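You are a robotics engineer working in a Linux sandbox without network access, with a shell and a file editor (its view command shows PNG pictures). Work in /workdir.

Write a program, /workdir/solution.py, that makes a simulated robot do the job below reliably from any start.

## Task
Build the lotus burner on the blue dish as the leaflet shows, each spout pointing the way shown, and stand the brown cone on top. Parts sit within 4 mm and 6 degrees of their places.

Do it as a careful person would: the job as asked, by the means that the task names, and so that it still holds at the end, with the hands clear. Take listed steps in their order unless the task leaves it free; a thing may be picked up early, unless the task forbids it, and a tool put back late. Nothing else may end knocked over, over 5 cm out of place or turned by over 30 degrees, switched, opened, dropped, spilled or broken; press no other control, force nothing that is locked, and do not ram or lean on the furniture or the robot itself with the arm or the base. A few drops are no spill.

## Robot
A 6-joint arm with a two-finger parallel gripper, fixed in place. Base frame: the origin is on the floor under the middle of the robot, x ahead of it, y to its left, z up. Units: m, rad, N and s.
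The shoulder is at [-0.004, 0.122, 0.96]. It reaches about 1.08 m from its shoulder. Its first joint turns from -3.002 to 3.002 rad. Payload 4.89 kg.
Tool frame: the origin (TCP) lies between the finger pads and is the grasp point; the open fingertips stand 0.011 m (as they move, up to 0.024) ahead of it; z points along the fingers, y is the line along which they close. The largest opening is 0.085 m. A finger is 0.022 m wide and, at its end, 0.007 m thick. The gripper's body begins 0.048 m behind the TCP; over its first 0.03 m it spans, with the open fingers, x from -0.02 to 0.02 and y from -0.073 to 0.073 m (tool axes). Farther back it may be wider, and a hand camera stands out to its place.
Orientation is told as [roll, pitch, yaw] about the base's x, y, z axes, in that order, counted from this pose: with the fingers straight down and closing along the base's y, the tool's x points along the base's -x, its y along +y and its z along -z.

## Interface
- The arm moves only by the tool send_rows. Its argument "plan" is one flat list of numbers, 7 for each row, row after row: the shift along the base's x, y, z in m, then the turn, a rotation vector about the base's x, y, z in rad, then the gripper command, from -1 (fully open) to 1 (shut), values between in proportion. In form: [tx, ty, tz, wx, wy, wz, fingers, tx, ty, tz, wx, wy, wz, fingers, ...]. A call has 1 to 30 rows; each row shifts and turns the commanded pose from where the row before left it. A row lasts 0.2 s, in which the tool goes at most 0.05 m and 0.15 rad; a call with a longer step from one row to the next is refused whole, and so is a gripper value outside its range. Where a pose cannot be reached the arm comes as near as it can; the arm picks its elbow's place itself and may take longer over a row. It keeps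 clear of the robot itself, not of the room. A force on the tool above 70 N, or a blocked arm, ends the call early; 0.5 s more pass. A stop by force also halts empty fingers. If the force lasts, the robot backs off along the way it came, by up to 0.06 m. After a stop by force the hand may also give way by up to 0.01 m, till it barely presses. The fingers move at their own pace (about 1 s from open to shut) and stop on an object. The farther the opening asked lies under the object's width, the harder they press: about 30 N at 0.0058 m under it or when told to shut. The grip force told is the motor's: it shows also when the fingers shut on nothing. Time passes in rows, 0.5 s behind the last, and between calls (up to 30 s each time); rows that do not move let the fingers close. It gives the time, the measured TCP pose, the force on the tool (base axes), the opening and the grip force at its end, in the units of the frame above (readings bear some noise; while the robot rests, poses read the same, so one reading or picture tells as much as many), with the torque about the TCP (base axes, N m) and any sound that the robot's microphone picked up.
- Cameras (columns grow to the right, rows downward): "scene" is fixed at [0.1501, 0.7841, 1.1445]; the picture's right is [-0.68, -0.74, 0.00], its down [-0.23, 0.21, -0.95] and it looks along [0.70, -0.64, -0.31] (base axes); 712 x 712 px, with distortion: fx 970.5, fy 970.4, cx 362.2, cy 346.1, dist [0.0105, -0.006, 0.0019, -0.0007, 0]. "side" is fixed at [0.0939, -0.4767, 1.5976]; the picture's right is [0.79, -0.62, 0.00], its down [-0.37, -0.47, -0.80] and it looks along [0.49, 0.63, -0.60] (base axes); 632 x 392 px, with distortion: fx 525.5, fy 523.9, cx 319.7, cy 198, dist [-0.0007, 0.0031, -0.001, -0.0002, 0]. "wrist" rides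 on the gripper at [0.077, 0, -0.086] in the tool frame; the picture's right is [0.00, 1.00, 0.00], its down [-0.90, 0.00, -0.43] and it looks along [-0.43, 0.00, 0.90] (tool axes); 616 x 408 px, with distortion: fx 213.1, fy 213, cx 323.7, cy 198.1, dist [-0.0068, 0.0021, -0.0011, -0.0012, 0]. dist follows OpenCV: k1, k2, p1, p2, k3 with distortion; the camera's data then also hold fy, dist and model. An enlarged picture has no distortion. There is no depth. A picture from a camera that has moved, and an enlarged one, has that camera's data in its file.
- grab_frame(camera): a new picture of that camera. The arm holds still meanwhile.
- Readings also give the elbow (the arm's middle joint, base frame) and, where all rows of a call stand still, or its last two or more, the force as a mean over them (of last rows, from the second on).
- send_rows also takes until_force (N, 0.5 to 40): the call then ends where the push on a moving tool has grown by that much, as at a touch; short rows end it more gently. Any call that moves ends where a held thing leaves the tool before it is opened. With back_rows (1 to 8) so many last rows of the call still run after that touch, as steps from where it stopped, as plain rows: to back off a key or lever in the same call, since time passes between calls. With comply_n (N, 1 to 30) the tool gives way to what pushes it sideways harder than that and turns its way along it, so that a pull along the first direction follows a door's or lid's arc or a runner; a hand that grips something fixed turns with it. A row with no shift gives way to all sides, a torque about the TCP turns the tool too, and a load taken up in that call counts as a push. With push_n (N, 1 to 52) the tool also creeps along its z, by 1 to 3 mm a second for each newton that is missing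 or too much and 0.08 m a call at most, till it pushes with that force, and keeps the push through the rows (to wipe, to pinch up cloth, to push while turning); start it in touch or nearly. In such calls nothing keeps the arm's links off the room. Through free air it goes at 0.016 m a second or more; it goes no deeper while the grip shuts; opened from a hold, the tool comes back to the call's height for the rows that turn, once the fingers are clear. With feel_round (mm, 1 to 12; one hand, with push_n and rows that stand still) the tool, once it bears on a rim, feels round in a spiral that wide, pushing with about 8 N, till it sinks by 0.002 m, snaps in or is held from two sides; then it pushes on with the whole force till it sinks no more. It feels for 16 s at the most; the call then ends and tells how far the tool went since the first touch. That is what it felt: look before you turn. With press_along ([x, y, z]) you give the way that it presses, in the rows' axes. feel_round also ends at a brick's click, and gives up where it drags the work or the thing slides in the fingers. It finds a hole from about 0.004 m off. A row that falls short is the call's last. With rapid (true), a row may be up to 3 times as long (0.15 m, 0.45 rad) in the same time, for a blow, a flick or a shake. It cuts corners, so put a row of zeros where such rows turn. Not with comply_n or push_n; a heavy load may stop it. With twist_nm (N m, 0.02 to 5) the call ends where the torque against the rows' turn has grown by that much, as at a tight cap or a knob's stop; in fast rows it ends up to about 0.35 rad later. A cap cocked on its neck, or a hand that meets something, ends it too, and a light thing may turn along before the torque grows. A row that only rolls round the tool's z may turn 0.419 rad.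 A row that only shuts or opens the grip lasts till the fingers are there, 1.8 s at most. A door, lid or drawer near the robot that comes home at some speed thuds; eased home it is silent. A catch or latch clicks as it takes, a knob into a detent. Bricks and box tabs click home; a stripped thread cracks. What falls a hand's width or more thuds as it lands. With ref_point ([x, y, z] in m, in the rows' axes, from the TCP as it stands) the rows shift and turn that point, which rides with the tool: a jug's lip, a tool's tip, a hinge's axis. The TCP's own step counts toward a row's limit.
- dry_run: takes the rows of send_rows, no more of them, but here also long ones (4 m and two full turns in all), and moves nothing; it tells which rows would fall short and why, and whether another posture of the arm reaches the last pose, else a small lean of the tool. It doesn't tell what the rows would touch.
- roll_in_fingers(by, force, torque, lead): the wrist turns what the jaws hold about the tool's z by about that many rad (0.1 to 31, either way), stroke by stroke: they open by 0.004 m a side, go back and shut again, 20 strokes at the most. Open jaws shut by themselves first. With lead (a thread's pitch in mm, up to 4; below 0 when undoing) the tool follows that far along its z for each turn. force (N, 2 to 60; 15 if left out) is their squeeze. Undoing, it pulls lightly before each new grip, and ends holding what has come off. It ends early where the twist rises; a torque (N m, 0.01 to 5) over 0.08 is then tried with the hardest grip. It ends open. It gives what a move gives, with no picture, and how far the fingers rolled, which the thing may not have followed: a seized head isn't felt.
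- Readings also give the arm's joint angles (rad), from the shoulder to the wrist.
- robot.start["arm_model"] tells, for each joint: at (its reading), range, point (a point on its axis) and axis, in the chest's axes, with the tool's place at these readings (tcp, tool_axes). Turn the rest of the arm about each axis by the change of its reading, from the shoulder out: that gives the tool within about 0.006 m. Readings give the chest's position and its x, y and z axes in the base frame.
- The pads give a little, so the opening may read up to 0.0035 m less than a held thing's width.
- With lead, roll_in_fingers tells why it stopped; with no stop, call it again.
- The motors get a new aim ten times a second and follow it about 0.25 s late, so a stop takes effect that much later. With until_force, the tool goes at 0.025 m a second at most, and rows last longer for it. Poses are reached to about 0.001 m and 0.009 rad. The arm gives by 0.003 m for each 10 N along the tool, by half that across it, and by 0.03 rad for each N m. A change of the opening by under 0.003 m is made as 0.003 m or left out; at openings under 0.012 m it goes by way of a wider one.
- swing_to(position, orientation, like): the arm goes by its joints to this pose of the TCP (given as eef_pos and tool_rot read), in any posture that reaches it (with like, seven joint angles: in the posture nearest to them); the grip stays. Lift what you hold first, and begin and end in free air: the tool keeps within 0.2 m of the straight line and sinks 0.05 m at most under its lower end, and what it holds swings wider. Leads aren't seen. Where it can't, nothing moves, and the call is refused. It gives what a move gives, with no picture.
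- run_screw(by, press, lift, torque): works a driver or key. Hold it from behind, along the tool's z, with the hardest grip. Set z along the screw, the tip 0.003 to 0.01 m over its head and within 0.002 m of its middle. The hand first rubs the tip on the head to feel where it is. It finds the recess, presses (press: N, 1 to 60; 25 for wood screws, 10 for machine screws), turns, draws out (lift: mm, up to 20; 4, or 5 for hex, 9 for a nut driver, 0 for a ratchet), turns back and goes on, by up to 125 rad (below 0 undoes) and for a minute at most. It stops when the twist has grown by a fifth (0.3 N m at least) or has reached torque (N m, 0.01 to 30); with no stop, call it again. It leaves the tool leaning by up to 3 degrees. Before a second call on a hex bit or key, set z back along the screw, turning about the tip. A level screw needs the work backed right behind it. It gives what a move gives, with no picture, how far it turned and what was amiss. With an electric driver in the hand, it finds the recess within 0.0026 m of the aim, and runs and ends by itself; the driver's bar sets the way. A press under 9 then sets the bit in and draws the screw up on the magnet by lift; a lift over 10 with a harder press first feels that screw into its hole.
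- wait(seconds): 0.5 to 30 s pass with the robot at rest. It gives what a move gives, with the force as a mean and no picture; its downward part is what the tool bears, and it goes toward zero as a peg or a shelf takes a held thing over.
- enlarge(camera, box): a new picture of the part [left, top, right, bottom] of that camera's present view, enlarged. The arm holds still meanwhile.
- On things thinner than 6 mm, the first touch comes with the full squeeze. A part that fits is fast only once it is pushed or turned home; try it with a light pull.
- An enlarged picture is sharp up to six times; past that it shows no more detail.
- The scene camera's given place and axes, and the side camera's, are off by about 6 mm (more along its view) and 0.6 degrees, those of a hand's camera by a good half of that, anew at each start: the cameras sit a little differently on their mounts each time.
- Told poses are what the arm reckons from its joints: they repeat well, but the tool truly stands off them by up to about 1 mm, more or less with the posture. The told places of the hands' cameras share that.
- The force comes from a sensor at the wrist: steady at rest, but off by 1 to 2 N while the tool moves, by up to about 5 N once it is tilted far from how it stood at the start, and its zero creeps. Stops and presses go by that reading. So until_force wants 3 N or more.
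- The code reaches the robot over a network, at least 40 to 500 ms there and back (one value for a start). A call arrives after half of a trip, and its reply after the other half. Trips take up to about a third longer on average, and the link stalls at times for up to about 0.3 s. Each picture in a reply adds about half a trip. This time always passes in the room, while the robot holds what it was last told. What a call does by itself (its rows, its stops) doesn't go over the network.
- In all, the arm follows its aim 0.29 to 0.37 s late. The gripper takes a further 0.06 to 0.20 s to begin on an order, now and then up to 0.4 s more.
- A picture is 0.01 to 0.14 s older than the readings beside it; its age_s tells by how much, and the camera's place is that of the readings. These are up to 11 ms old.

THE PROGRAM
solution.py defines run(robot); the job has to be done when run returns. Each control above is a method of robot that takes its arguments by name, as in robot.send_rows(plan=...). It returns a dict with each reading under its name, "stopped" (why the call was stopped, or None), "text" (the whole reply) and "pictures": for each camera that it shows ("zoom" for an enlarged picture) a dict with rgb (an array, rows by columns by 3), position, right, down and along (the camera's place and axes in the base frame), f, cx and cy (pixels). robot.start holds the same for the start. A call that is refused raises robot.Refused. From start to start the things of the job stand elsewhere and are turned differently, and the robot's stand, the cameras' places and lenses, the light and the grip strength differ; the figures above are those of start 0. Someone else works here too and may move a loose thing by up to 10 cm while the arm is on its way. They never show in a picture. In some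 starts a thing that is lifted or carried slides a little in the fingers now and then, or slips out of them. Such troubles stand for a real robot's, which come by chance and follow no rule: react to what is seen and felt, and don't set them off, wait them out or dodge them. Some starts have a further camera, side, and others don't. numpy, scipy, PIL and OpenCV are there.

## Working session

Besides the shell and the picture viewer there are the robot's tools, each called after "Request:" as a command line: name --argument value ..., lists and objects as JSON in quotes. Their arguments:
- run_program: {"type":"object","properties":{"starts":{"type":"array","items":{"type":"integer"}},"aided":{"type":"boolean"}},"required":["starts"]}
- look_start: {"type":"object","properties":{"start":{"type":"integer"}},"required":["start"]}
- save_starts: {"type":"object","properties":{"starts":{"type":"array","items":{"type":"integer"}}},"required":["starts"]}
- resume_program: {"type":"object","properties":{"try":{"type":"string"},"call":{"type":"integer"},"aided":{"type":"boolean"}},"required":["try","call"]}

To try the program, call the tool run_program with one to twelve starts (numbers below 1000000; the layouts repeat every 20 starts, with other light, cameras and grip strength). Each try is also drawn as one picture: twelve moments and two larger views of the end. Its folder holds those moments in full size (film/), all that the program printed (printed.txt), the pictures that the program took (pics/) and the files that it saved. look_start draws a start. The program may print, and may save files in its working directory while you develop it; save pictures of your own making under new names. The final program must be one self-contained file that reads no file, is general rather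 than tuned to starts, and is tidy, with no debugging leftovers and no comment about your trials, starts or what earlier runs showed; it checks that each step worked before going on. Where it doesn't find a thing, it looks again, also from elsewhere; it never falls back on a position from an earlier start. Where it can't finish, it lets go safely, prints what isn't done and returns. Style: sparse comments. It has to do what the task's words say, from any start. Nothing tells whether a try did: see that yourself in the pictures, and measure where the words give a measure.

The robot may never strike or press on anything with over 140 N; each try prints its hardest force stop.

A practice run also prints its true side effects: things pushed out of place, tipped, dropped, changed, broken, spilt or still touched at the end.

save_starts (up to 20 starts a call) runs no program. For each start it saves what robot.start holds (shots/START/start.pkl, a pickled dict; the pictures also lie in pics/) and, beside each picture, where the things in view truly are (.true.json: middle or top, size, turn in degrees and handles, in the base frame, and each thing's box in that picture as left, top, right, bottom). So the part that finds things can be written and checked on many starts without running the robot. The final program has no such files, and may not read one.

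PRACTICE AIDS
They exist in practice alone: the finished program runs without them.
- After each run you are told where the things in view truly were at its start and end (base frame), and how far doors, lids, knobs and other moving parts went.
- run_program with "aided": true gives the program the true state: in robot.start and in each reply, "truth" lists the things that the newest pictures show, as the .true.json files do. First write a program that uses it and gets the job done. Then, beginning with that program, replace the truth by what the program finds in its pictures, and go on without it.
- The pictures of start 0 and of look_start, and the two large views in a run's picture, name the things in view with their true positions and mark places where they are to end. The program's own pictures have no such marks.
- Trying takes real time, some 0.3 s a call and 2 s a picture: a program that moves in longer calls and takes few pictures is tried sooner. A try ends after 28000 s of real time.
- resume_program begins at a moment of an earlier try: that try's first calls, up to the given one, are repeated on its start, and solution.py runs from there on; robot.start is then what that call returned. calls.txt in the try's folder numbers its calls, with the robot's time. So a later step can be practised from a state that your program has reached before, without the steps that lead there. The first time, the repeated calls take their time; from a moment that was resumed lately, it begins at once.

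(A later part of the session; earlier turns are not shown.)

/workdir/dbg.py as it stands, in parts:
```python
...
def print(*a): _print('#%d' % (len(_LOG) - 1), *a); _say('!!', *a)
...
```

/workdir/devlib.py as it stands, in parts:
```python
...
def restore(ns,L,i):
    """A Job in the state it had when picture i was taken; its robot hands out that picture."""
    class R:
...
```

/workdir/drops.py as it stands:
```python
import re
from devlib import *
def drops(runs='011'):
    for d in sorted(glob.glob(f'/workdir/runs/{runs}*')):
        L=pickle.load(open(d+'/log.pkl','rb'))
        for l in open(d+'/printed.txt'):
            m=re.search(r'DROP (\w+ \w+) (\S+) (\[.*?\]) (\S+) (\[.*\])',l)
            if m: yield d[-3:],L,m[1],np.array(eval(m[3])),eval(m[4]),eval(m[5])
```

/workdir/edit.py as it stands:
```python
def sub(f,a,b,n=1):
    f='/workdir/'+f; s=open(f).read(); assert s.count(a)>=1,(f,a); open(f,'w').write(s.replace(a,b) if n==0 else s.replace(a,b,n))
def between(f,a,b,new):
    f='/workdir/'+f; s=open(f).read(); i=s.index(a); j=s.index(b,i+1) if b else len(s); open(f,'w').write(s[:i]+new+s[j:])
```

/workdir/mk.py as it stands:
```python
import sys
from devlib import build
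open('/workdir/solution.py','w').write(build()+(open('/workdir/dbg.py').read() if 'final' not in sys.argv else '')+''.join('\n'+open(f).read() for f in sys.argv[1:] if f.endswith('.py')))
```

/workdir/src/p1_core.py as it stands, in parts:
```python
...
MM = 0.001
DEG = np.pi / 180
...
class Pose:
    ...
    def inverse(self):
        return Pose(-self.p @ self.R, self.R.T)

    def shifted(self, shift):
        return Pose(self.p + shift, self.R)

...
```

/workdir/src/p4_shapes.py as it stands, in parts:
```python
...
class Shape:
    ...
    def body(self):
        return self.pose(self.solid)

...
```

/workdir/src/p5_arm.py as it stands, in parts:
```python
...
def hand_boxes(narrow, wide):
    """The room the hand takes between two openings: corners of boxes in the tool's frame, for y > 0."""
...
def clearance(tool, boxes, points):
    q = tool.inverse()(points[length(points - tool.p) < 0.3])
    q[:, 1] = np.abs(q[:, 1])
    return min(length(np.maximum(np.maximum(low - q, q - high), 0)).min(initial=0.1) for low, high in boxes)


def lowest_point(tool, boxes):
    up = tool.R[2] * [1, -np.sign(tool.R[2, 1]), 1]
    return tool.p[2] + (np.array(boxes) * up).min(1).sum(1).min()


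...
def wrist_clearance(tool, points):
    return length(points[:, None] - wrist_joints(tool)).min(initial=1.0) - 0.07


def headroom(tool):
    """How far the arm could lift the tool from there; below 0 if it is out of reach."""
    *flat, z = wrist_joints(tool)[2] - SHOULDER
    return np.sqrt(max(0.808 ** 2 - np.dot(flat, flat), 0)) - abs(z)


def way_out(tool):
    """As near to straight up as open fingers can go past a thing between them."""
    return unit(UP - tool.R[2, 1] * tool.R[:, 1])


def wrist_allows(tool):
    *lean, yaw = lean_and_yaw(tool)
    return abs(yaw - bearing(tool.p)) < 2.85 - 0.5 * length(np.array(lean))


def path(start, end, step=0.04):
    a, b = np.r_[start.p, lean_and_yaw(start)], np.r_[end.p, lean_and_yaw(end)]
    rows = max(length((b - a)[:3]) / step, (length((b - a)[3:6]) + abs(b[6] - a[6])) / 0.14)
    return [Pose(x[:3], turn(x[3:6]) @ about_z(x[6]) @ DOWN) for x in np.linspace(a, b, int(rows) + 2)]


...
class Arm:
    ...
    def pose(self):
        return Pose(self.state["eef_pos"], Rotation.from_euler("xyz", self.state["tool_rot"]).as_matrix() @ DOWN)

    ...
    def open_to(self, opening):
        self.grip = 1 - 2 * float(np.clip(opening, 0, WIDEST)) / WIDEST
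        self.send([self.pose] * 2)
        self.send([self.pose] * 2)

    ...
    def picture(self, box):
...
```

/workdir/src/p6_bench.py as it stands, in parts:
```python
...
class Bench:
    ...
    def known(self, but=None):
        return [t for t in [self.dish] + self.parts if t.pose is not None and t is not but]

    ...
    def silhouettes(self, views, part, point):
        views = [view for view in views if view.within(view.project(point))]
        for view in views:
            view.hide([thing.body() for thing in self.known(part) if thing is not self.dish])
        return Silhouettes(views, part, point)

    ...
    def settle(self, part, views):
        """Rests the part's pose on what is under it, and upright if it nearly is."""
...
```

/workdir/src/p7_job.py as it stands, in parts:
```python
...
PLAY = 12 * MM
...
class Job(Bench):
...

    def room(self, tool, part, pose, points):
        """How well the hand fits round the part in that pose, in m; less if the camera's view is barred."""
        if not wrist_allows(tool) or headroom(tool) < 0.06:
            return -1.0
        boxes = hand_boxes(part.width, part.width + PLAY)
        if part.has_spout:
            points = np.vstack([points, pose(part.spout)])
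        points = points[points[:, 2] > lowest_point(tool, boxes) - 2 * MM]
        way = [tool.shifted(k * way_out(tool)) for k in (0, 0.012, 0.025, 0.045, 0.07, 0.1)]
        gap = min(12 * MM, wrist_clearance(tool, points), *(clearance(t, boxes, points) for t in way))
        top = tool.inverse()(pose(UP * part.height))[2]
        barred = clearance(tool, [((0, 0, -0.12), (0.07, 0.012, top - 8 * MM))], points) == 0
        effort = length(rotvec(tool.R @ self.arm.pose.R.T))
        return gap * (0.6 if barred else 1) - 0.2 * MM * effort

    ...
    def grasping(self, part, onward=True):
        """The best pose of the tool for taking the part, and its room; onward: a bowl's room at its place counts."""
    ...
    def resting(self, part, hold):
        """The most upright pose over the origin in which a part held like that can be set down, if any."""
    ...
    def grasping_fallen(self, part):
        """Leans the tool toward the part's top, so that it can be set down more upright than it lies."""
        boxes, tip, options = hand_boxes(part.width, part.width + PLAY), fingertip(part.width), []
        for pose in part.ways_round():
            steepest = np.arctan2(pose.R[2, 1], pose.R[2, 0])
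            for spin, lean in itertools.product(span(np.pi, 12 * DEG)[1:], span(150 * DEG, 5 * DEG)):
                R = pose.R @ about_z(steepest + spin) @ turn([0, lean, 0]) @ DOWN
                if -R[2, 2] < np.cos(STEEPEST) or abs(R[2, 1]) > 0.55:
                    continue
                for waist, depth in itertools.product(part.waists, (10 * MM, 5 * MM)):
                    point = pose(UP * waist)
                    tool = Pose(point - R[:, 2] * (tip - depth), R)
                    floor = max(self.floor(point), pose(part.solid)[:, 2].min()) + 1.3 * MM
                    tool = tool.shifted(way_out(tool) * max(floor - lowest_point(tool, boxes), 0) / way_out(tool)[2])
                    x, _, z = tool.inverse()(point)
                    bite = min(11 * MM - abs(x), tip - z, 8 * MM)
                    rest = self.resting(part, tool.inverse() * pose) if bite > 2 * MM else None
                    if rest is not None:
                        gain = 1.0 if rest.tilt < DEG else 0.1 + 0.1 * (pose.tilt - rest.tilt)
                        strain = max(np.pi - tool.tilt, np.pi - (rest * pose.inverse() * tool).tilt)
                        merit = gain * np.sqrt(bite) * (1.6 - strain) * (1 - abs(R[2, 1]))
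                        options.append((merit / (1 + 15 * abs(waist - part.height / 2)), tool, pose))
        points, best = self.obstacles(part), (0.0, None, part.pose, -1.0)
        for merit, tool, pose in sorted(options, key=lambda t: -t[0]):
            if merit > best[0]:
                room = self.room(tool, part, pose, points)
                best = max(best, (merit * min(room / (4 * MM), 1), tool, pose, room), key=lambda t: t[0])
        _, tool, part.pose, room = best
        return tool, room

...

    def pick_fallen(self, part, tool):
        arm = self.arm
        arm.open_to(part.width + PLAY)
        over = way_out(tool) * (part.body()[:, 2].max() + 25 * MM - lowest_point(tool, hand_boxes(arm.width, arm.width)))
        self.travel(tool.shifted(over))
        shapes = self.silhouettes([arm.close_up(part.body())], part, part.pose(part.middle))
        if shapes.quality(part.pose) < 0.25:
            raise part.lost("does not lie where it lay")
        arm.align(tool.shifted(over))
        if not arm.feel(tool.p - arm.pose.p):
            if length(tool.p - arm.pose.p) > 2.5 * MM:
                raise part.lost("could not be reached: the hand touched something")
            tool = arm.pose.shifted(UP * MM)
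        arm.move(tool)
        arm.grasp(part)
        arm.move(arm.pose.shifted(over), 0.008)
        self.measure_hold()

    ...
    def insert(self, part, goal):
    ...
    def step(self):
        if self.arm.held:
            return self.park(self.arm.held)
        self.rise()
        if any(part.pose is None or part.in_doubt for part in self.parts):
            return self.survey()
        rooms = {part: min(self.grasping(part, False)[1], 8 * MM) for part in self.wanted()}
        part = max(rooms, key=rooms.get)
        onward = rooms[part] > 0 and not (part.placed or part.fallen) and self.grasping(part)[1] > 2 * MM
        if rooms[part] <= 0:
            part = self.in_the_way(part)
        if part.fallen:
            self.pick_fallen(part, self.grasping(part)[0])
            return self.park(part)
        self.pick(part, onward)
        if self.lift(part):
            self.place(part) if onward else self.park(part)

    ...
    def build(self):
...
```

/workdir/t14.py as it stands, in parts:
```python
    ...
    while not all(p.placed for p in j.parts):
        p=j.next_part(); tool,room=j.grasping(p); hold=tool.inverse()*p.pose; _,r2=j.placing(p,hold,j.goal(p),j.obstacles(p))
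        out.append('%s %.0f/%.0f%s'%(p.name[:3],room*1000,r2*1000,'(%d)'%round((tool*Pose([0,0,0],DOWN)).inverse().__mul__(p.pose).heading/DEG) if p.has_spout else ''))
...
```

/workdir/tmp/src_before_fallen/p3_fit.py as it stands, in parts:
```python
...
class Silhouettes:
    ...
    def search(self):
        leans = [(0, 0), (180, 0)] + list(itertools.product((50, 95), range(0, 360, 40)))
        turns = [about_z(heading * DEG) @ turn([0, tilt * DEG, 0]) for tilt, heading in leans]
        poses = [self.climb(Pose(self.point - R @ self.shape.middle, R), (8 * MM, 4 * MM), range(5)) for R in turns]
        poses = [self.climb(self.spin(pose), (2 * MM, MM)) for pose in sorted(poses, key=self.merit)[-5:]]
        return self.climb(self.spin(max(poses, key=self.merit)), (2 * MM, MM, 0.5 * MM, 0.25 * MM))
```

```bash
cd /workdir && sed -i 's/p=j.next_part();/p=max(j.wanted(),key=lambda q:min(j.grasping(q,False)[1],.008));/' t14.py && time python3 t14.py; cat > t16.py <<'E'
import sys,time
from drops import *
exec(build())
for s,L,name,c,tilt,idx in drops():
    if s=='134' or tilt==0: continue
    views=[]
    for i in idx:
        j=restore(globals(),L,i); views.append(j.arm.picture([0]*4))
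    part=[p for p in j.parts if p.name==name][0]
    S=j.silhouettes(views,part,c); part.pose=S.search(); j.settle(part,views)
    t0=time.time(); tool,room=j.grasping(part); t1=time.time()
    if tool is None: print(s,name,tilt,'NO GRASP',round(t1-t0,1)); continue
    hold=tool.inverse()*part.pose; rest=j.resting(part,hold)
    print(s,name,tilt,'room',round(room*1000,1),'lean',round(180-tool.tilt/DEG),'cam up' if tool.R[2,0]>0 else 'cam down','yz',round(tool.R[2,1],2),'rest',round(rest.tilt/DEG),'lean then',round(180-(rest*hold.inverse()).tilt/DEG),'t',round(t1-t0,1))
E
python3 t16.py
```

```text
100 sho 10/12 med 12/12 lon 12/12 gre 9/9(180) yel 12/12(26) pin 12/12(-180) bro 12/12 16.9
101 sho 12/12 med 12/12 lon 12/12 gre 9/9(180) yel 11/11(-154) pin 11/12(154) bro 12/12 20.6
102 sho 12/12 med 12/12 lon 12/12 gre 9/9(-180) yel 12/12(26) pin 12/12(154) bro 12/12 22.6
103 sho 12/12 med 12/12 lon 12/12 gre 9/9(-180) yel 11/11(-154) pin 12/12(154) bro 12/12 20.1
104 sho 12/12 med 9/12 lon 12/12 gre 9/9(-180) yel 8/11(-154) pin 11/12(180) bro 5/12 19.6
105 sho 12/12 med 12/12 lon 12/12 gre 9/9(-180) yel 11/11(-154) pin 12/12(154) bro 12/12 20.4
106 sho 12/12 med 12/12 lon 12/12 gre 9/9(180) yel 12/12(26) pin 11/12(154) bro 12/12 21.0
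107 sho 12/12 med 12/12 lon 12/12 gre 9/9(-180) yel 11/11(-154) pin 12/12(-180) bro 12/12 19.5
108 sho 9/12 med 12/12 lon 12/12 gre 9/9(-180) yel 12/12(26) pin 12/12(-180) bro 12/12 21.7
109 sho 12/12 med 12/12 lon 12/12 gre 9/9(-180) yel 11/11(-154) pin 12/12(154) bro 12/12 20.3
110 sho 12/12 med 12/12 lon 12/12 gre 9/9(154) yel 11/11(-154) pin 12/12(-180) bro 12/12 20.7
111 sho 12/12 med 12/12 lon 12/12 gre 9/9(180) yel 11/12(26) pin 12/12(154) bro 12/12 20.1
112 sho 12/12 med 12/12 lon 12/12 gre 9/9(-180) yel 11/12(26) pin 12/12(-180) bro 12/12 21.3
113 sho 12/12 med 12/12 lon 12/12 gre 9/9(180) yel 11/11(-154) pin 12/12(154) bro 12/12 19.9
114 sho 12/12 med 12/12 lon 12/12 gre 12/12(-10) yel -0/2(-134) pin 12/12(154) bro 12/12 16.7
115 sho 12/12 med 12/12 lon 12/12 gre 9/9(180) yel 11/11(-154) pin 12/12(-180) bro 12/12 17.8
116 sho 12/12 med 12/12 lon 12/12 gre 9/9(180) yel 12/12(26) pin 12/12(154) bro 12/12 16.3
117 sho 12/12 med 12/12 lon 12/12 gre 9/9(154) yel 12/12(26) pin 12/12(154) bro 11/12 17.1
118 sho 12/12 med 12/12 lon 12/12 gre 9/9(-180) yel 12/12(26) pin 12/12(154) bro 12/12 16.4
119 sho 12/12 med 12/12 lon 12/12 gre 3/6(-175) yel 12/12(26) pin 12/12(-180) bro 11/12 15.6
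120 sho 10/12 med 12/12 lon 12/12 gre 9/9(180) yel 12/12(26) pin 12/12(-180) bro 12/12 16.8
131 short stem 90 room 9.4 lean 45 cam up yz -0.0 rest 0 lean then 40 t 0.3
131 yellow bowl 28 room 5.6 lean 19 cam up yz 0.0 rest 0 lean then 15 t 0.2
131 pink bowl 75 room 11.8 lean 36 cam down yz -0.0 rest 0 lean then 40 t 0.1
131 medium stem 69 room 7.1 lean 34 cam up yz 0.0 rest 0 lean then 35 t 0.8
131 long stem 82 room 3.5 lean 43 cam up yz -0.21 rest 0 lean then 40 t 2.7
131 green bowl 47 room 5.1 lean 25 cam up yz -0.16 rest 0 lean then 25 t 0.2
132 pink bowl 5 room 4.6 lean 2 cam up yz 0.02 rest 0 lean then 5 t 0.3
132 green bowl 47 room 3.4 lean 24 cam up yz 0.0 rest 0 lean then 25 t 0.2
132 short stem 90 NO GRASP 0.3
132 yellow bowl 17 room 6.0 lean 10 cam down yz -0.0 rest 0 lean then 10 t 0.2
132 medium stem 105 room 3.4 lean 20 cam down yz 0.2 rest 0 lean then 55 t 7.4
132 long stem 77 room 0.9 lean 22 cam up yz 0.0 rest 0 lean then 55 t 13.3
133 brown cone 100 room 11.9 lean 2 cam down yz 0.0 rest 100 lean then 0 t 0.2
133 yellow bowl 53 room 2.9 lean 28 cam down yz -0.47 rest 0 lean then 50 t 2.7
133 long stem 85 room 11.6 lean 42 cam up yz 0.0 rest 0 lean then 45 t 0.7
133 green bowl 47 room 3.5 lean 24 cam down yz -0.0 rest 0 lean then 25 t 0.2
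133 short stem 90 room 2.6 lean 36 cam down yz 0.0 rest 0 lean then 50 t 0.4
133 pink bowl 60 room 3.6 lean 36 cam up yz 0.18 rest 0 lean then 25 t 0.4
135 brown cone 100 NO GRASP 0.5
135 short stem 90 room 2.4 lean 46 cam up yz -0.0 rest 0 lean then 45 t 0.5
135 yellow bowl 53 room 3.1 lean 3 cam up yz 0.0 rest 0 lean then 50 t 1.4
135 pink bowl 61 room 1.7 lean 42 cam down yz 0.0 rest 0 lean then 20 t 1.1
135 green bowl 47 room 6.0 lean 27 cam up yz 0.31 rest 0 lean then 25 t 0.5
135 medium stem 66 NO GRASP 14.4
real	6m44.546s
user	6m37.948s
sys	0m0.639s
```

```bash
cd /workdir && python3 - <<'E'
from edit import *
J='src/p7_job.py'
between(J,'    def room(self','        top = tool.inverse()','''    def room(self, tool, part, pose, points, play=PLAY):
        """How well the hand fits round the part in that pose, in m; less if the camera's view is barred."""
        if not wrist_allows(tool) or headroom(tool) < 0.06:
            return -1.0
        boxes = hand_boxes(part.width, part.width + play)
        if part.has_spout:
            points = np.vstack([points, pose(part.spout)])
        points = points[points[:, 2] > lowest_point(tool, boxes) - 2 * MM]
        gap = min(clearance(tool, boxes, points), 12 * MM)
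        if gap > 0 and tool.tilt < 170 * DEG:
            way = [tool.shifted(k * way_out(tool)) for k in (0.012, 0.025, 0.045, 0.07, 0.1)]
            return min(gap, wrist_clearance(tool, points), *(clearance(t, boxes, points) for t in way))
''')
sub(J,'''                room = self.room(tool, part, pose, points)
                best = max(best, (merit * min(room / (4 * MM), 1), tool, pose, room), key=lambda t: t[0])
''','''                room = self.room(tool, part, pose, points, PLAY / 2) - MM
                best = max(best, (merit * min(room / (5 * MM), 1), tool, pose, room), key=lambda t: t[0])
''')
sub(J,'''    def pick_fallen(self, part, tool):
        arm = self.arm
        arm.open_to(part.width + PLAY)
''','''    def pick_fallen(self, part):
        arm, (tool, room) = self.arm, self.grasping(part)
        arm.open_to(part.width + min(PLAY / 2 + room, PLAY))
''')
sub(J,'self.pick_fallen(part, self.grasping(part)[0])','self.pick_fallen(part)')
E
cat > tmp/a.py <<'E'
import sys,time; sys.path.insert(0,'/workdir')
from drops import *
exec(build())
for s,L,name,c,tilt,idx in drops():
    if s!='133' or 'cone' not in name: continue
    views=[]
    for i in idx:
        j=restore(globals(),L,i); views.append(j.arm.picture([0]*4))
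    part=[p for p in j.parts if p.name==name][0]
    S=j.silhouettes(views,part,c); part.pose=S.search(); j.settle(part,views); print(part.pose.axis)
    r0=j.room; n=[0]
    def room(tool,part,pose,points,play):
        r=r0(tool,part,pose,points,play); n[0]+=1
        if n[0]<14: print(round(180-tool.tilt/DEG),round(tool.R[2,0],2),round(j.resting(part,tool.inverse()*pose).tilt/DEG),round(r*1000,1),wrist_allows(tool),round(headroom(tool),2),[(t.name[:3],round(clearance(tool,hand_boxes(.018,.024),t.body())*1000)) for t in j.known(part)])
        return r
    j.room=room; j.grasping(part)
E
python3 tmp/a.py; python3 t16.py
```

```text
[ 0.93 -0.34 -0.14]
48 -0.75 0 -1000.0 False 0.45 [('blu', 0), ('sho', 0), ('med', 64), ('lon', 83), ('gre', 100), ('yel', 16), ('pin', 100)]
48 -0.75 0 -1000.0 False 0.45 [('blu', 0), ('sho', 0), ('med', 64), ('lon', 82), ('gre', 100), ('yel', 18), ('pin', 100)]
48 0.75 0 -0.1 True 0.45 [('blu', 17), ('sho', 0), ('med', 64), ('lon', 82), ('gre', 100), ('yel', 18), ('pin', 100)]
53 0.8 0 -0.1 True 0.44 [('blu', 9), ('sho', 0), ('med', 64), ('lon', 81), ('gre', 100), ('yel', 16), ('pin', 100)]
53 0.8 0 -0.1 True 0.43 [('blu', 12), ('sho', 0), ('med', 64), ('lon', 80), ('gre', 100), ('yel', 18), ('pin', 100)]
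43 -0.68 0 -1000.0 False 0.47 [('blu', 0), ('sho', 3), ('med', 64), ('lon', 85), ('gre', 100), ('yel', 16), ('pin', 100)]
43 -0.68 0 -1000.0 False 0.46 [('blu', 2), ('sho', 1), ('med', 64), ('lon', 83), ('gre', 100), ('yel', 18), ('pin', 100)]
58 0.85 0 -0.2 True 0.42 [('blu', 5), ('sho', 0), ('med', 64), ('lon', 80), ('gre', 100), ('yel', 17), ('pin', 100)]
58 0.85 0 -0.2 True 0.42 [('blu', 8), ('sho', 0), ('med', 64), ('lon', 79), ('gre', 100), ('yel', 19), ('pin', 100)]
38 -0.62 0 -1000.0 False 0.48 [('blu', 11), ('sho', 9), ('med', 65), ('lon', 87), ('gre', 100), ('yel', 16), ('pin', 100)]
48 0.75 0 -0.1 True 0.45 [('blu', 17), ('sho', 0), ('med', 64), ('lon', 82), ('gre', 100), ('yel', 18), ('pin', 100)]
48 -0.75 0 -1000.0 False 0.45 [('blu', 0), ('sho', 0), ('med', 64), ('lon', 82), ('gre', 100), ('yel', 18), ('pin', 100)]
38 -0.62 0 -1000.0 False 0.48 [('blu', 11), ('sho', 6), ('med', 65), ('lon', 86), ('gre', 100), ('yel', 17), ('pin', 100)]
131 short stem 90 room 9.2 lean 45 cam up yz -0.0 rest 0 lean then 40 t 0.3
131 yellow bowl 28 room 4.7 lean 19 cam up yz 0.0 rest 0 lean then 15 t 0.3
131 pink bowl 75 room 11.0 lean 36 cam down yz -0.0 rest 0 lean then 40 t 0.1
131 medium stem 69 room 6.4 lean 34 cam up yz 0.0 rest 0 lean then 35 t 1.0
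131 long stem 82 room 3.3 lean 42 cam up yz -0.0 rest 0 lean then 40 t 2.2
131 green bowl 47 room 5.6 lean 20 cam down yz 0.16 rest 0 lean then 30 t 0.3
132 pink bowl 5 room 9.0 lean 3 cam down yz -0.04 rest 0 lean then 5 t 0.3
132 green bowl 47 room 8.3 lean 25 cam down yz 0.16 rest 0 lean then 25 t 0.3
132 short stem 90 NO GRASP 0.3
132 yellow bowl 17 room 5.3 lean 10 cam down yz -0.0 rest 0 lean then 10 t 0.3
132 medium stem 105 room 4.0 lean 20 cam up yz -0.2 rest 0 lean then 55 t 3.0
132 long stem 77 room 0.2 lean 25 cam down yz -0.2 rest 0 lean then 55 t 4.8
133 brown cone 100 room 10.9 lean 2 cam down yz 0.0 rest 100 lean then 0 t 0.2
133 yellow bowl 53 room 3.9 lean 29 cam up yz 0.47 rest 0 lean then 55 t 1.0
133 long stem 85 room 11.0 lean 42 cam up yz 0.0 rest 0 lean then 45 t 0.8
133 green bowl 47 room 8.5 lean 25 cam down yz 0.16 rest 0 lean then 25 t 0.2
133 short stem 90 room 5.7 lean 36 cam down yz 0.0 rest 0 lean then 50 t 0.3
133 pink bowl 60 room 8.3 lean 31 cam up yz 0.35 rest 0 lean then 35 t 0.5
135 brown cone 100 NO GRASP 0.2
135 short stem 90 room 1.8 lean 46 cam down yz 0.0 rest 0 lean then 45 t 0.4
135 yellow bowl 53 room 2.7 lean 3 cam up yz 0.0 rest 0 lean then 50 t 0.7
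135 pink bowl 61 room 2.2 lean 42 cam down yz 0.0 rest 0 lean then 20 t 0.7
135 green bowl 47 room 5.4 lean 27 cam up yz 0.31 rest 0 lean then 25 t 0.4
135 medium stem 66 NO GRASP 4.1
```

```bash
cd /workdir && python3 mk.py x3.py
```

```text
(no output)
```

Request:
run_program --starts '[126,131,132,133,135,136]' --aided true

```text
start 126: the program ran to its end; ended at 157 s after 91 calls; force stops 0; side effects: none; picture: runs/012_start126/film.png
truly, at the start (base frame, m): short brass stem middle [0.88, 0.15, 0.763], turned 64.0 degrees; green leaf bowl middle [0.825, -0.252, 0.755], turned 168.0 degrees; medium brass stem middle [0.766, 0.178, 0.781], turned 84.0 degrees; yellow leaf bowl middle [0.72, -0.15, 0.755], turned 163.0 degrees; long brass stem middle [0.811, 0.174, 0.799], turned 84.0 degrees; pink leaf bowl middle [0.608, -0.173, 0.755], turned 108.0 degrees; brown smoke-fall cone middle [0.788, 0.125, 0.761], turned 92.0 degrees; blue pond dish middle [0.784, 0.011, 0.754], turned -96.0 degrees
truly, at the end (base frame, m): short brass stem middle [0.76, 0.021, 0.755], turned 118.0 degrees; green leaf bowl middle [0.825, -0.252, 0.755], turned 168.0 degrees; medium brass stem middle [0.766, 0.178, 0.781], turned 84.0 degrees; yellow leaf bowl middle [0.72, -0.15, 0.755], turned 163.0 degrees; long brass stem middle [0.811, 0.174, 0.799], turned 84.0 degrees; pink leaf bowl middle [0.608, -0.173, 0.755], turned 108.0 degrees; brown smoke-fall cone middle [0.788, 0.125, 0.761], turned 92.0 degrees; blue pond dish middle [0.784, 0.011, 0.754], turned -96.0 degrees; burner leaflet middle [0.994, -0.01, 0.873], turned -96.0 degrees
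truly, parts that move: sampler box lid flap turns from 90 (shut) to 0 (open) degrees: 0 at the start, 0 to 0 on the way, 0 at the end; sampler box lid turns from 90 (shut) to 0 (open) degrees: 0 at the start, 0 to 0 on the way, 0 at the end; sampler box left lid wing turns from 90 (shut) to 0 (open) degrees: 0 at the start, 0 to 0 on the way, 0 at the end; sampler box right lid wing turns from 90 (shut) to 0 (open) degrees: 0 at the start, 0 to 0 on the way, 0 at the end; sampler box back wall turns from 90 (shut) to 0 (open) degrees: -0 at the start, -0 to -0 on the way, -0 at the end; sampler box left back ear turns from 90 (shut) to 0 (open) degrees: 0 at the start, 0 to 0 on the way, 0 at the end; sampler box right back ear turns from 90 (shut) to 0 (open) degrees: 0 at the start, 0 to 0 on the way, 0 at the end
#42 the short stem slipped out of the fingers
#80 found short stem 90 true 90 q 0.37 [-1.  -0.8 -0.7
#81 the hand has no room to take the short stem
#83 the hand has no room to take the short stem
#85 the hand has no room to take the short stem
#87 the hand has no room to take the short stem
#91 Not done: short stem, medium stem, long stem, green bowl, yellow bowl, pink bowl, brown cone
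#91 TRUE sho 25.3 tilt 90, med 204.8, lon 150.2, gre 271.7/12, yel 174.9/23, pin 306.1/-150, bro 168.2
#91 cpu 26 calls 92

start 131: the program ran to its end; ended at 251 s after 154 calls; force stops 0; side effects: none; picture: runs/012_start131/film.png
truly, at the start (base frame, m): short brass stem middle [0.582, 0.135, 0.763], turned -53.0 degrees; green leaf bowl middle [0.648, 0.037, 0.755], turned 62.0 degrees; medium brass stem middle [0.69, 0.352, 0.781], turned 90.0 degrees; yellow leaf bowl middle [0.712, -0.075, 0.755], turned -84.0 degrees; long brass stem middle [0.735, 0.352, 0.799], turned 90.0 degrees; pink leaf bowl middle [0.609, 0.313, 0.755], turned -172.0 degrees; brown smoke-fall cone middle [0.561, 0.186, 0.761], turned -150.0 degrees
truly, at the end (base frame, m): short brass stem middle [0.747, 0.031, 0.763], turned -54.0 degrees; green leaf bowl middle [0.648, 0.037, 0.755], turned 62.0 degrees; medium brass stem middle [0.673, 0.214, 0.755], turned -28.0 degrees; yellow leaf bowl middle [0.712, -0.075, 0.755], turned -84.0 degrees; long brass stem middle [0.735, 0.352, 0.799], turned 90.0 degrees; pink leaf bowl middle [0.609, 0.313, 0.755], turned -172.0 degrees; brown smoke-fall cone middle [0.561, 0.186, 0.761], turned -150.0 degrees; blue pond dish middle [0.726, 0.187, 0.754], turned -90.0 degrees; sampler box lid flap middle [0.703, -0.186, 0.741], turned to 0.0 degrees (shut 90.0, open 0.0); burner leaflet middle [0.937, 0.181, 0.873], turned -90.0 degrees; sampler box left lid wing middle [0.602, -0.285, 0.741], turned to 0.0 degrees (shut 90.0, open 0.0); sampler box lid middle [0.703, -0.288, 0.741], turned to 0.0 degrees (shut 90.0, open 0.0)
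truly, parts that move: sampler box lid flap turns from 90 (shut) to 0 (open) degrees: 0 at the start, 0 to 0 on the way, 0 at the end; sampler box lid turns from 90 (shut) to 0 (open) degrees: 0 at the start, 0 to 0 on the way, 0 at the end; sampler box left lid wing turns from 90 (shut) to 0 (open) degrees: 0 at the start, 0 to 0 on the way, 0 at the end; sampler box right lid wing turns from 90 (shut) to 0 (open) degrees: 0 at the start, 0 to 0 on the way, 0 at the end; sampler box back wall turns from 90 (shut) to 0 (open) degrees: -0 at the start, -0 to -0 on the way, -0 at the end; sampler box left back ear turns from 90 (shut) to 0 (open) degrees: 0 at the start, 0 to 0 on the way, 0 at the end; sampler box right back ear turns from 90 (shut) to 0 (open) degrees: 0 at the start, 0 to 0 on the way, 0 at the end; sampler box left side turns from 90 (shut) to 0 (open) degrees: 0 at the start, 0 to 0 on the way, 0 at the end
#77 the medium stem slipped out of the fingers
#117 found medium stem 90 true 90 q 0.55 [ 0.4  0.4 -0.3
#118 in the way of medium stem : short stem
#143 parked short stem 0 true 0
#144 the hand has no room to take the medium stem
#146 the hand has no room to take the medium stem
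#148 the hand has no room to take the medium stem
#150 the hand has no room to take the medium stem
#154 Not done: short stem, medium stem, long stem, green bowl, yellow bowl, pink bowl, brown cone
#154 TRUE sho 155.4, med 105.8 tilt 90, lon 150.4, gre 165.6/-100, yel 250.5/130, pin 220.4/-76, bro 238.9
#154 cpu 30 calls 155

start 132: the program ran to its end; ended at 2322 s after 1346 calls; force stops 0; side effects: none; picture: runs/012_start132/film.png
truly, at the start (base frame, m): short brass stem middle [0.739, 0.33, 0.763], turned 142.0 degrees; green leaf bowl middle [0.584, -0.02, 0.755], turned 41.0 degrees; medium brass stem middle [0.671, 0.375, 0.781], turned 90.0 degrees; yellow leaf bowl middle [0.741, 0.042, 0.755], turned -87.0 degrees; long brass stem middle [0.716, 0.375, 0.799], turned 90.0 degrees; pink leaf bowl middle [0.553, 0.293, 0.755], turned -2.0 degrees; brown smoke-fall cone middle [0.642, 0.331, 0.761], turned 93.0 degrees; blue pond dish middle [0.705, 0.21, 0.754], turned -90.0 degrees; burner leaflet middle [0.907, 0.214, 0.873], turned -91.0 degrees
truly, at the end (base frame, m): short brass stem middle [0.695, 0.206, 0.772], turned 141.0 degrees; green leaf bowl middle [0.69, 0.208, 0.796], turned 162.0 degrees; medium brass stem middle [0.734, 0.18, 0.79], turned 83.0 degrees; yellow leaf bowl middle [0.729, 0.183, 0.832], turned 146.0 degrees; long brass stem middle [0.739, 0.227, 0.808], turned 87.0 degrees; pink leaf bowl middle [0.624, -0.02, 0.755], turned -90.0 degrees; brown smoke-fall cone middle [0.624, -0.026, 0.775], turned 89.0 degrees; sampler box lid flap middle [0.678, -0.163, 0.741], turned to 0.0 degrees (shut 90.0, open 0.0); blue pond dish middle [0.705, 0.21, 0.754], turned -90.0 degrees; sampler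 box left lid wing middle [0.576, -0.26, 0.741], turned to 0.0 degrees (shut 90.0, open 0.0); sampler box lid middle [0.677, -0.264, 0.741], turned to 0.0 degrees (shut 90.0, open 0.0); burner leaflet middle [0.907, 0.214, 0.873], turned -91.0 degrees; sampler box right lid wing middle [0.778, -0.262, 0.741], turned to 0.0 degrees (shut 90.0, open 0.0)
truly, parts that move: sampler box lid flap turns from 90 (shut) to 0 (open) degrees: 0 at the start, 0 to 0 on the way, 0 at the end; sampler box lid turns from 90 (shut) to 0 (open) degrees: 0 at the start, 0 to 0 on the way, 0 at the end; sampler box left lid wing turns from 90 (shut) to 0 (open) degrees: 0 at the start, 0 to 0 on the way, 0 at the end; sampler box right lid wing turns from 90 (shut) to 0 (open) degrees: 0 at the start, 0 to 0 on the way, 0 at the end; sampler box back wall turns from 90 (shut) to 0 (open) degrees: -0 at the start, -0 to -0 on the way, -0 at the end; sampler box left back ear turns from 90 (shut) to 0 (open) degrees: 0 at the start, 0 to 0 on the way, 0 at the end; sampler box right back ear turns from 90 (shut) to 0 (open) degrees: 0 at the start, 0 to 0 on the way, 0 at the end; sampler box left side turns from 90 (shut) to 0 (open) degrees: 0 at the start, 0 to 0 on the way, 0 at the end
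 out of the fingers
#448 found green bowl 48 true 47 q 0.93 [-0.2 -0.2  0.4
#472 parked green bowl 0 true 0
#584 the brown cone is not between the fingers
#610 found brown cone 0 true 0 q 0.91 [-0.2 -0.5 -0.2
#636 the brown cone slipped out of the fingers
#674 found brown cone 77 true 76 q 0.8 [ 0.7  0.5 -4.8
#675 in the way of brown cone : pink bowl
#689 hold pink bowl True [-0.29 -0.31  0.51] [-0.15 -0.59 -4.35]
#698 parked pink bowl 0 true 0
#703 the brown cone does not lie where it lay
#733 found brown cone 82 true 75 q 0.91 [-0.7  0.2 -4.3
#734 in the way of brown cone : pink bowl
#758 parked pink bowl 0 true 0
#763 the brown cone does not lie where it lay
#795 found brown cone 81 true 76 q 0.92 [-0.7 -0.5 -2.4
#796 in the way of brown cone : pink bowl
#824 parked pink bowl 0 true 0
#829 the brown cone does not lie where it lay
#859 found brown cone 79 true 76 q 0.91 [-1.2  0.  -2.6
#860 in the way of brown cone : pink bowl
#885 parked pink bowl 0 true 0
#891 the brown cone does not lie where it lay
#923 found brown cone 77 true 76 q 0.92 [-0.7 -1.2 -1.2
#924 in the way of brown cone : pink bowl
#946 parked pink bowl 0 true 0
#951 the brown cone does not lie where it lay
#983 found brown cone 90 true 76 q 0.87 [-1.2 -0.  -4.4
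#984 in the way of brown cone : pink bowl
#1015 parked pink bowl 0 true 0
#1020 the brown cone does not lie where it lay
#1052 found brown cone 92 true 76 q 0.76 [-0.5  0.6 -4.9
#1053 in the way of brown cone : pink bowl
#1077 parked pink bowl 0 true 0
#1082 the brown cone does not lie where it lay
#1112 found brown cone 101 true 76 q 0.86 [-0.3 -0.4 -4.9
#1113 in the way of brown cone : pink bowl
#1138 parked pink bowl 0 true 0
#1144 the brown cone does not lie where it lay
#1176 found brown cone 87 true 76 q 0.81 [-0.6 -0.5 -2.7
#1177 in the way of brown cone : pink bowl
#1205 parked pink bowl 0 true 0
#1211 the brown cone does not lie where it lay
#1241 found brown cone 100 true 77 q 0.88 [ 1.3 -0.3 -5.2
#1242 in the way of brown cone : pink bowl
#1261 hold pink bowl True [-0.99 -0.26  0.62] [-0.17 -0.4   8.35]
#1272 parked pink bowl 0 true 0
#1277 the brown cone does not lie where it lay
#1309 found brown cone 85 true 77 q 0.94 [-0.3 -1.4 -1.6
#1310 in the way of brown cone : pink bowl
#1337 parked pink bowl 0 true 0
#1342 the brown cone does not lie where it lay
#1346 Not done: pink bowl, brown cone
#1346 TRUE sho 0.0, med 0.0 tilt 180, lon 0.0, gre 0.7/-0, yel 0.3/-0, pin 289.7/6, bro 301.5 tilt 77
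#1346 cpu 269 calls 1347

start 133: the program ran to its end; ended at 941 s after 531 calls; force stops 0; side effects: none; picture: runs/012_start133/film.png
truly, at the start (base frame, m): short brass stem middle [0.649, 0.12, 0.763], turned -154.0 degrees; green leaf bowl middle [0.642, -0.179, 0.755], turned 57.0 degrees; medium brass stem middle [0.727, 0.256, 0.781], turned 88.0 degrees; yellow leaf bowl middle [0.616, 0.23, 0.755], turned -128.0 degrees; long brass stem middle [0.772, 0.254, 0.799], turned 88.0 degrees; pink leaf bowl middle [0.789, -0.097, 0.755], turned -113.0 degrees; brown smoke-fall cone middle [0.612, -0.011, 0.761], turned 62.0 degrees; blue pond dish middle [0.756, 0.09, 0.754], turned -92.0 degrees
truly, at the end (base frame, m): short brass stem middle [0.745, 0.086, 0.772], turned -179.0 degrees; green leaf bowl middle [0.642, -0.179, 0.755], turned 57.0 degrees; medium brass stem middle [0.791, 0.079, 0.766], turned -101.0 degrees; yellow leaf bowl middle [0.616, 0.23, 0.755], turned -128.0 degrees; long brass stem middle [0.775, 0.077, 0.755], turned 117.0 degrees; pink leaf bowl middle [0.789, -0.097, 0.755], turned -113.0 degrees; brown smoke-fall cone middle [0.612, -0.011, 0.761], turned 62.0 degrees; blue pond dish middle [0.756, 0.09, 0.754], turned -92.0 degrees; burner leaflet middle [0.966, 0.082, 0.873], turned -92.0 degrees; sampler box lid flap middle [0.717, -0.282, 0.741], turned to 0.0 degrees (shut 90.0, open 0.0)
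truly, parts that move: sampler box lid flap turns from 90 (shut) to 0 (open) degrees: 0 at the start, 0 to 0 on the way, 0 at the end; sampler box lid turns from 90 (shut) to 0 (open) degrees: 0 at the start, 0 to 0 on the way, 0 at the end; sampler box left lid wing turns from 90 (shut) to 0 (open) degrees: 0 at the start, 0 to 0 on the way, 0 at the end; sampler box right lid wing turns from 90 (shut) to 0 (open) degrees: 0 at the start, 0 to 0 on the way, 0 at the end; sampler box back wall turns from 90 (shut) to 0 (open) degrees: -0 at the start, -0 to -0 on the way, -0 at the end; sampler box left back ear turns from 90 (shut) to 0 (open) degrees: 0 at the start, 0 to 0 on the way, 0 at the end; sampler box right back ear turns from 90 (shut) to 0 (open) degrees: 0 at the start, 0 to 0 on the way, 0 at the end; sampler box left side turns from 90 (shut) to 0 (open) degrees: 0 at the start, 0 to 0 on the way, 0 at the end
#44 the short stem slipped out of the fingers
#72 found short stem None true 0 q 0.25 
#72 not found: short stem
#115 hold short stem True [ 3.  -0.6 -0.6] [0.75 3.74 0.  ]
#134 the short stem did not go in
#147 parked short stem 0 true 0
#207 hold medium stem True [6.59 0.6  0.24] [-0.84  4.61  0.  ]
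#215 hold medium stem True [ 6.85  0.6  -1.84] [-0.42  4.82  0.  ]
#220 hold medium stem True [ 8.2   0.29 -1.79] [-0.21  5.87  0.  ]
#233 the medium stem is not where it was put
#269 found medium stem 60 true 62 q 0.53 [ 0.7 -0.5  0.8
#281 hold medium stem True [-4.7  -0.    2.95] [-0.   -2.79 -0.  ]
#290 parked medium stem 0 true 0
#317 hold medium stem True [ 6.59 -0.   -0.27] [-0.    4.61  0.  ]
#323 hold medium stem True [ 8.03  1.49 -1.06] [-0.84  5.66  0.  ]
#329 hold medium stem True [ 8.17 -0.31 -1.42] [-0.21  5.87 -0.  ]
#360 the long stem slipped out of the fingers
#398 found long stem 89 true 90 q 0.53 [0.7 0.1 1.2
#399 in the way of long stem : medium stem
#403 the medium stem is not where it was
#439 found long stem 89 true 90 q 0.52 [1.4 0.1 1.1
#465 found medium stem None true 74 q 0.32 
#465 not found: medium stem
#501 found long stem 89 true 90 q 0.51 [1.3 0.1 1. 
#527 found medium stem None true 74 q 0.32 
#527 not found: medium stem
#531 Not done: medium stem, long stem, green bowl, yellow bowl, pink bowl, brown cone
#531 TRUE sho 0.9 tilt 2, med 32.0 tilt 74, lon 62.3 tilt 90, gre 287.8/-103, yel 246.1/88, pin 227.0/-15, bro 250.4
#531 cpu 131 calls 532

start 135: the program ran to its end; ended at 612 s after 407 calls; force stops 0; side effects: none; picture: runs/012_start135/film.png
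truly, at the start (base frame, m): short brass stem middle [0.6, 0.082, 0.763], turned -170.0 degrees; green leaf bowl middle [0.501, 0.218, 0.755], turned -21.0 degrees; medium brass stem middle [0.617, 0.372, 0.781], turned 91.0 degrees; yellow leaf bowl middle [0.543, 0.008, 0.755], turned -58.0 degrees; long brass stem middle [0.662, 0.373, 0.799], turned 91.0 degrees; pink leaf bowl middle [0.634, -0.032, 0.755], turned -47.0 degrees; brown smoke-fall cone middle [0.64, 0.324, 0.761], turned 132.0 degrees; blue pond dish middle [0.656, 0.208, 0.754], turned -89.0 degrees
truly, at the end (base frame, m): short brass stem middle [0.646, 0.204, 0.772], turned -164.0 degrees; green leaf bowl middle [0.641, 0.205, 0.796], turned 164.0 degrees; medium brass stem middle [0.686, 0.179, 0.79], turned 93.0 degrees; yellow leaf bowl middle [0.681, 0.182, 0.832], turned 148.0 degrees; long brass stem middle [0.69, 0.225, 0.808], turned 93.0 degrees; pink leaf bowl middle [0.689, 0.22, 0.868], turned -95.0 degrees; brown smoke-fall cone middle [0.69, 0.226, 0.892], turned 138.0 degrees; blue pond dish middle [0.656, 0.208, 0.754], turned -89.0 degrees; burner leaflet middle [0.864, 0.213, 0.873], turned -89.0 degrees
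truly, parts that move: sampler box lid flap turns from 90 (shut) to 0 (open) degrees: 0 at the start, 0 to 0 on the way, 0 at the end; sampler box lid turns from 90 (shut) to 0 (open) degrees: 0 at the start, 0 to 0 on the way, 0 at the end; sampler box left lid wing turns from 90 (shut) to 0 (open) degrees: 0 at the start, 0 to 0 on the way, 0 at the end; sampler box right lid wing turns from 90 (shut) to 0 (open) degrees: 0 at the start, 0 to 0 on the way, 0 at the end; sampler box back wall turns from 90 (shut) to 0 (open) degrees: -0 at the start, -0 to -0 on the way, -0 at the end; sampler box left back ear turns from 90 (shut) to 0 (open) degrees: 0 at the start, 0 to 0 on the way, 0 at the end; sampler box right back ear turns from 90 (shut) to 0 (open) degrees: 0 at the start, 0 to 0 on the way, 0 at the end; sampler box left side turns from 90 (shut) to 0 (open) degrees: 0 at the start, 0 to 0 on the way, 0 at the end
#42 the short stem slipped out of the fingers
#82 found short stem None true 0 q 0.25 
#82 not found: short stem
#129 hold short stem True [3.6  0.3  0.35] [-0.37  4.48  0.  ]
#154 the short stem did not go in
#164 parked short stem 0 true 0
#407 The burner is built.
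#407 TRUE sho 0.2, med 0.7, lon 0.7, gre 0.9/1, yel 0.6/1, pin 0.4/0, bro 0.5
#407 cpu 68 calls 408

start 136: the program ran to its end; ended at 402 s after 214 calls; force stops 0; side effects: none; picture: runs/012_start136/film.png
truly, at the start (base frame, m): short brass stem middle [0.506, 0.404, 0.763], turned 95.0 degrees; green leaf bowl middle [0.652, -0.011, 0.755], turned 106.0 degrees; medium brass stem middle [0.64, 0.407, 0.781], turned 93.0 degrees; yellow leaf bowl middle [0.615, 0.096, 0.755], turned -96.0 degrees; long brass stem middle [0.685, 0.41, 0.799], turned 93.0 degrees; pink leaf bowl middle [0.745, 0.1, 0.755], turned -109.0 degrees; brown smoke-fall cone middle [0.531, 0.353, 0.761], turned 17.0 degrees
truly, at the end (base frame, m): short brass stem middle [0.54, 0.19, 0.763], turned 94.0 degrees; green leaf bowl middle [0.652, -0.011, 0.755], turned 106.0 degrees; medium brass stem middle [0.794, 0.18, 0.746], turned 4.0 degrees; yellow leaf bowl middle [0.615, 0.096, 0.755], turned -96.0 degrees; long brass stem middle [0.685, 0.41, 0.799], turned 93.0 degrees; pink leaf bowl middle [0.72, 0.053, 0.755], turned -105.0 degrees; brown smoke-fall cone middle [0.531, 0.353, 0.761], turned 17.0 degrees; blue pond dish middle [0.684, 0.245, 0.754], turned -87.0 degrees
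truly, parts that move: sampler box lid flap turns from 90 (shut) to 0 (open) degrees: 0 at the start, 0 to 0 on the way, 0 at the end; sampler box left lid wing turns from 90 (shut) to 0 (open) degrees: 0 at the start, 0 to 0 on the way, 0 at the end; sampler box lid turns from 90 (shut) to 0 (open) degrees: 0 at the start, 0 to 0 on the way, 0 at the end; sampler box right lid wing turns from 90 (shut) to 0 (open) degrees: 0 at the start, 0 to 0 on the way, 0 at the end; sampler box back wall turns from 90 (shut) to 0 (open) degrees: -0 at the start, -0 to -0 on the way, -0 at the end; sampler box left back ear turns from 90 (shut) to 0 (open) degrees: 0 at the start, 0 to 0 on the way, 0 at the end; sampler box right back ear turns from 90 (shut) to 0 (open) degrees: 0 at the start, 0 to 0 on the way, 0 at the end; sampler box left side turns from 90 (shut) to 0 (open) degrees: 0 at the start, 0 to 0 on the way, 0 at the end
#77 the medium stem slipped out of the fingers
#115 found medium stem 90 true 90 q 0.78 [ 0.1  0.1 -0.3
#116 in the way of medium stem : pink bowl
#134 the pink bowl slipped out of the fingers
#172 found medium stem 90 true 90 q 0.78 [ 0.3 -0.4 -0.2
#180 found pink bowl 0 true 0 q 0.89 [-0.8 -0.8 -0.2
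#181 in the way of medium stem : short stem
#203 parked short stem 0 true 0
#204 the hand has no room to take the medium stem
#206 the hand has no room to take the medium stem
#208 the hand has no room to take the medium stem
#210 the hand has no room to take the medium stem
#214 Not done: short stem, medium stem, long stem, green bowl, yellow bowl, pink bowl, brown cone
#214 TRUE sho 143.7, med 97.9 tilt 90, lon 150.0, gre 256.9/-59, yel 173.5/115, pin 233.9/-12, bro 244.4
#214 cpu 58 calls 215
```

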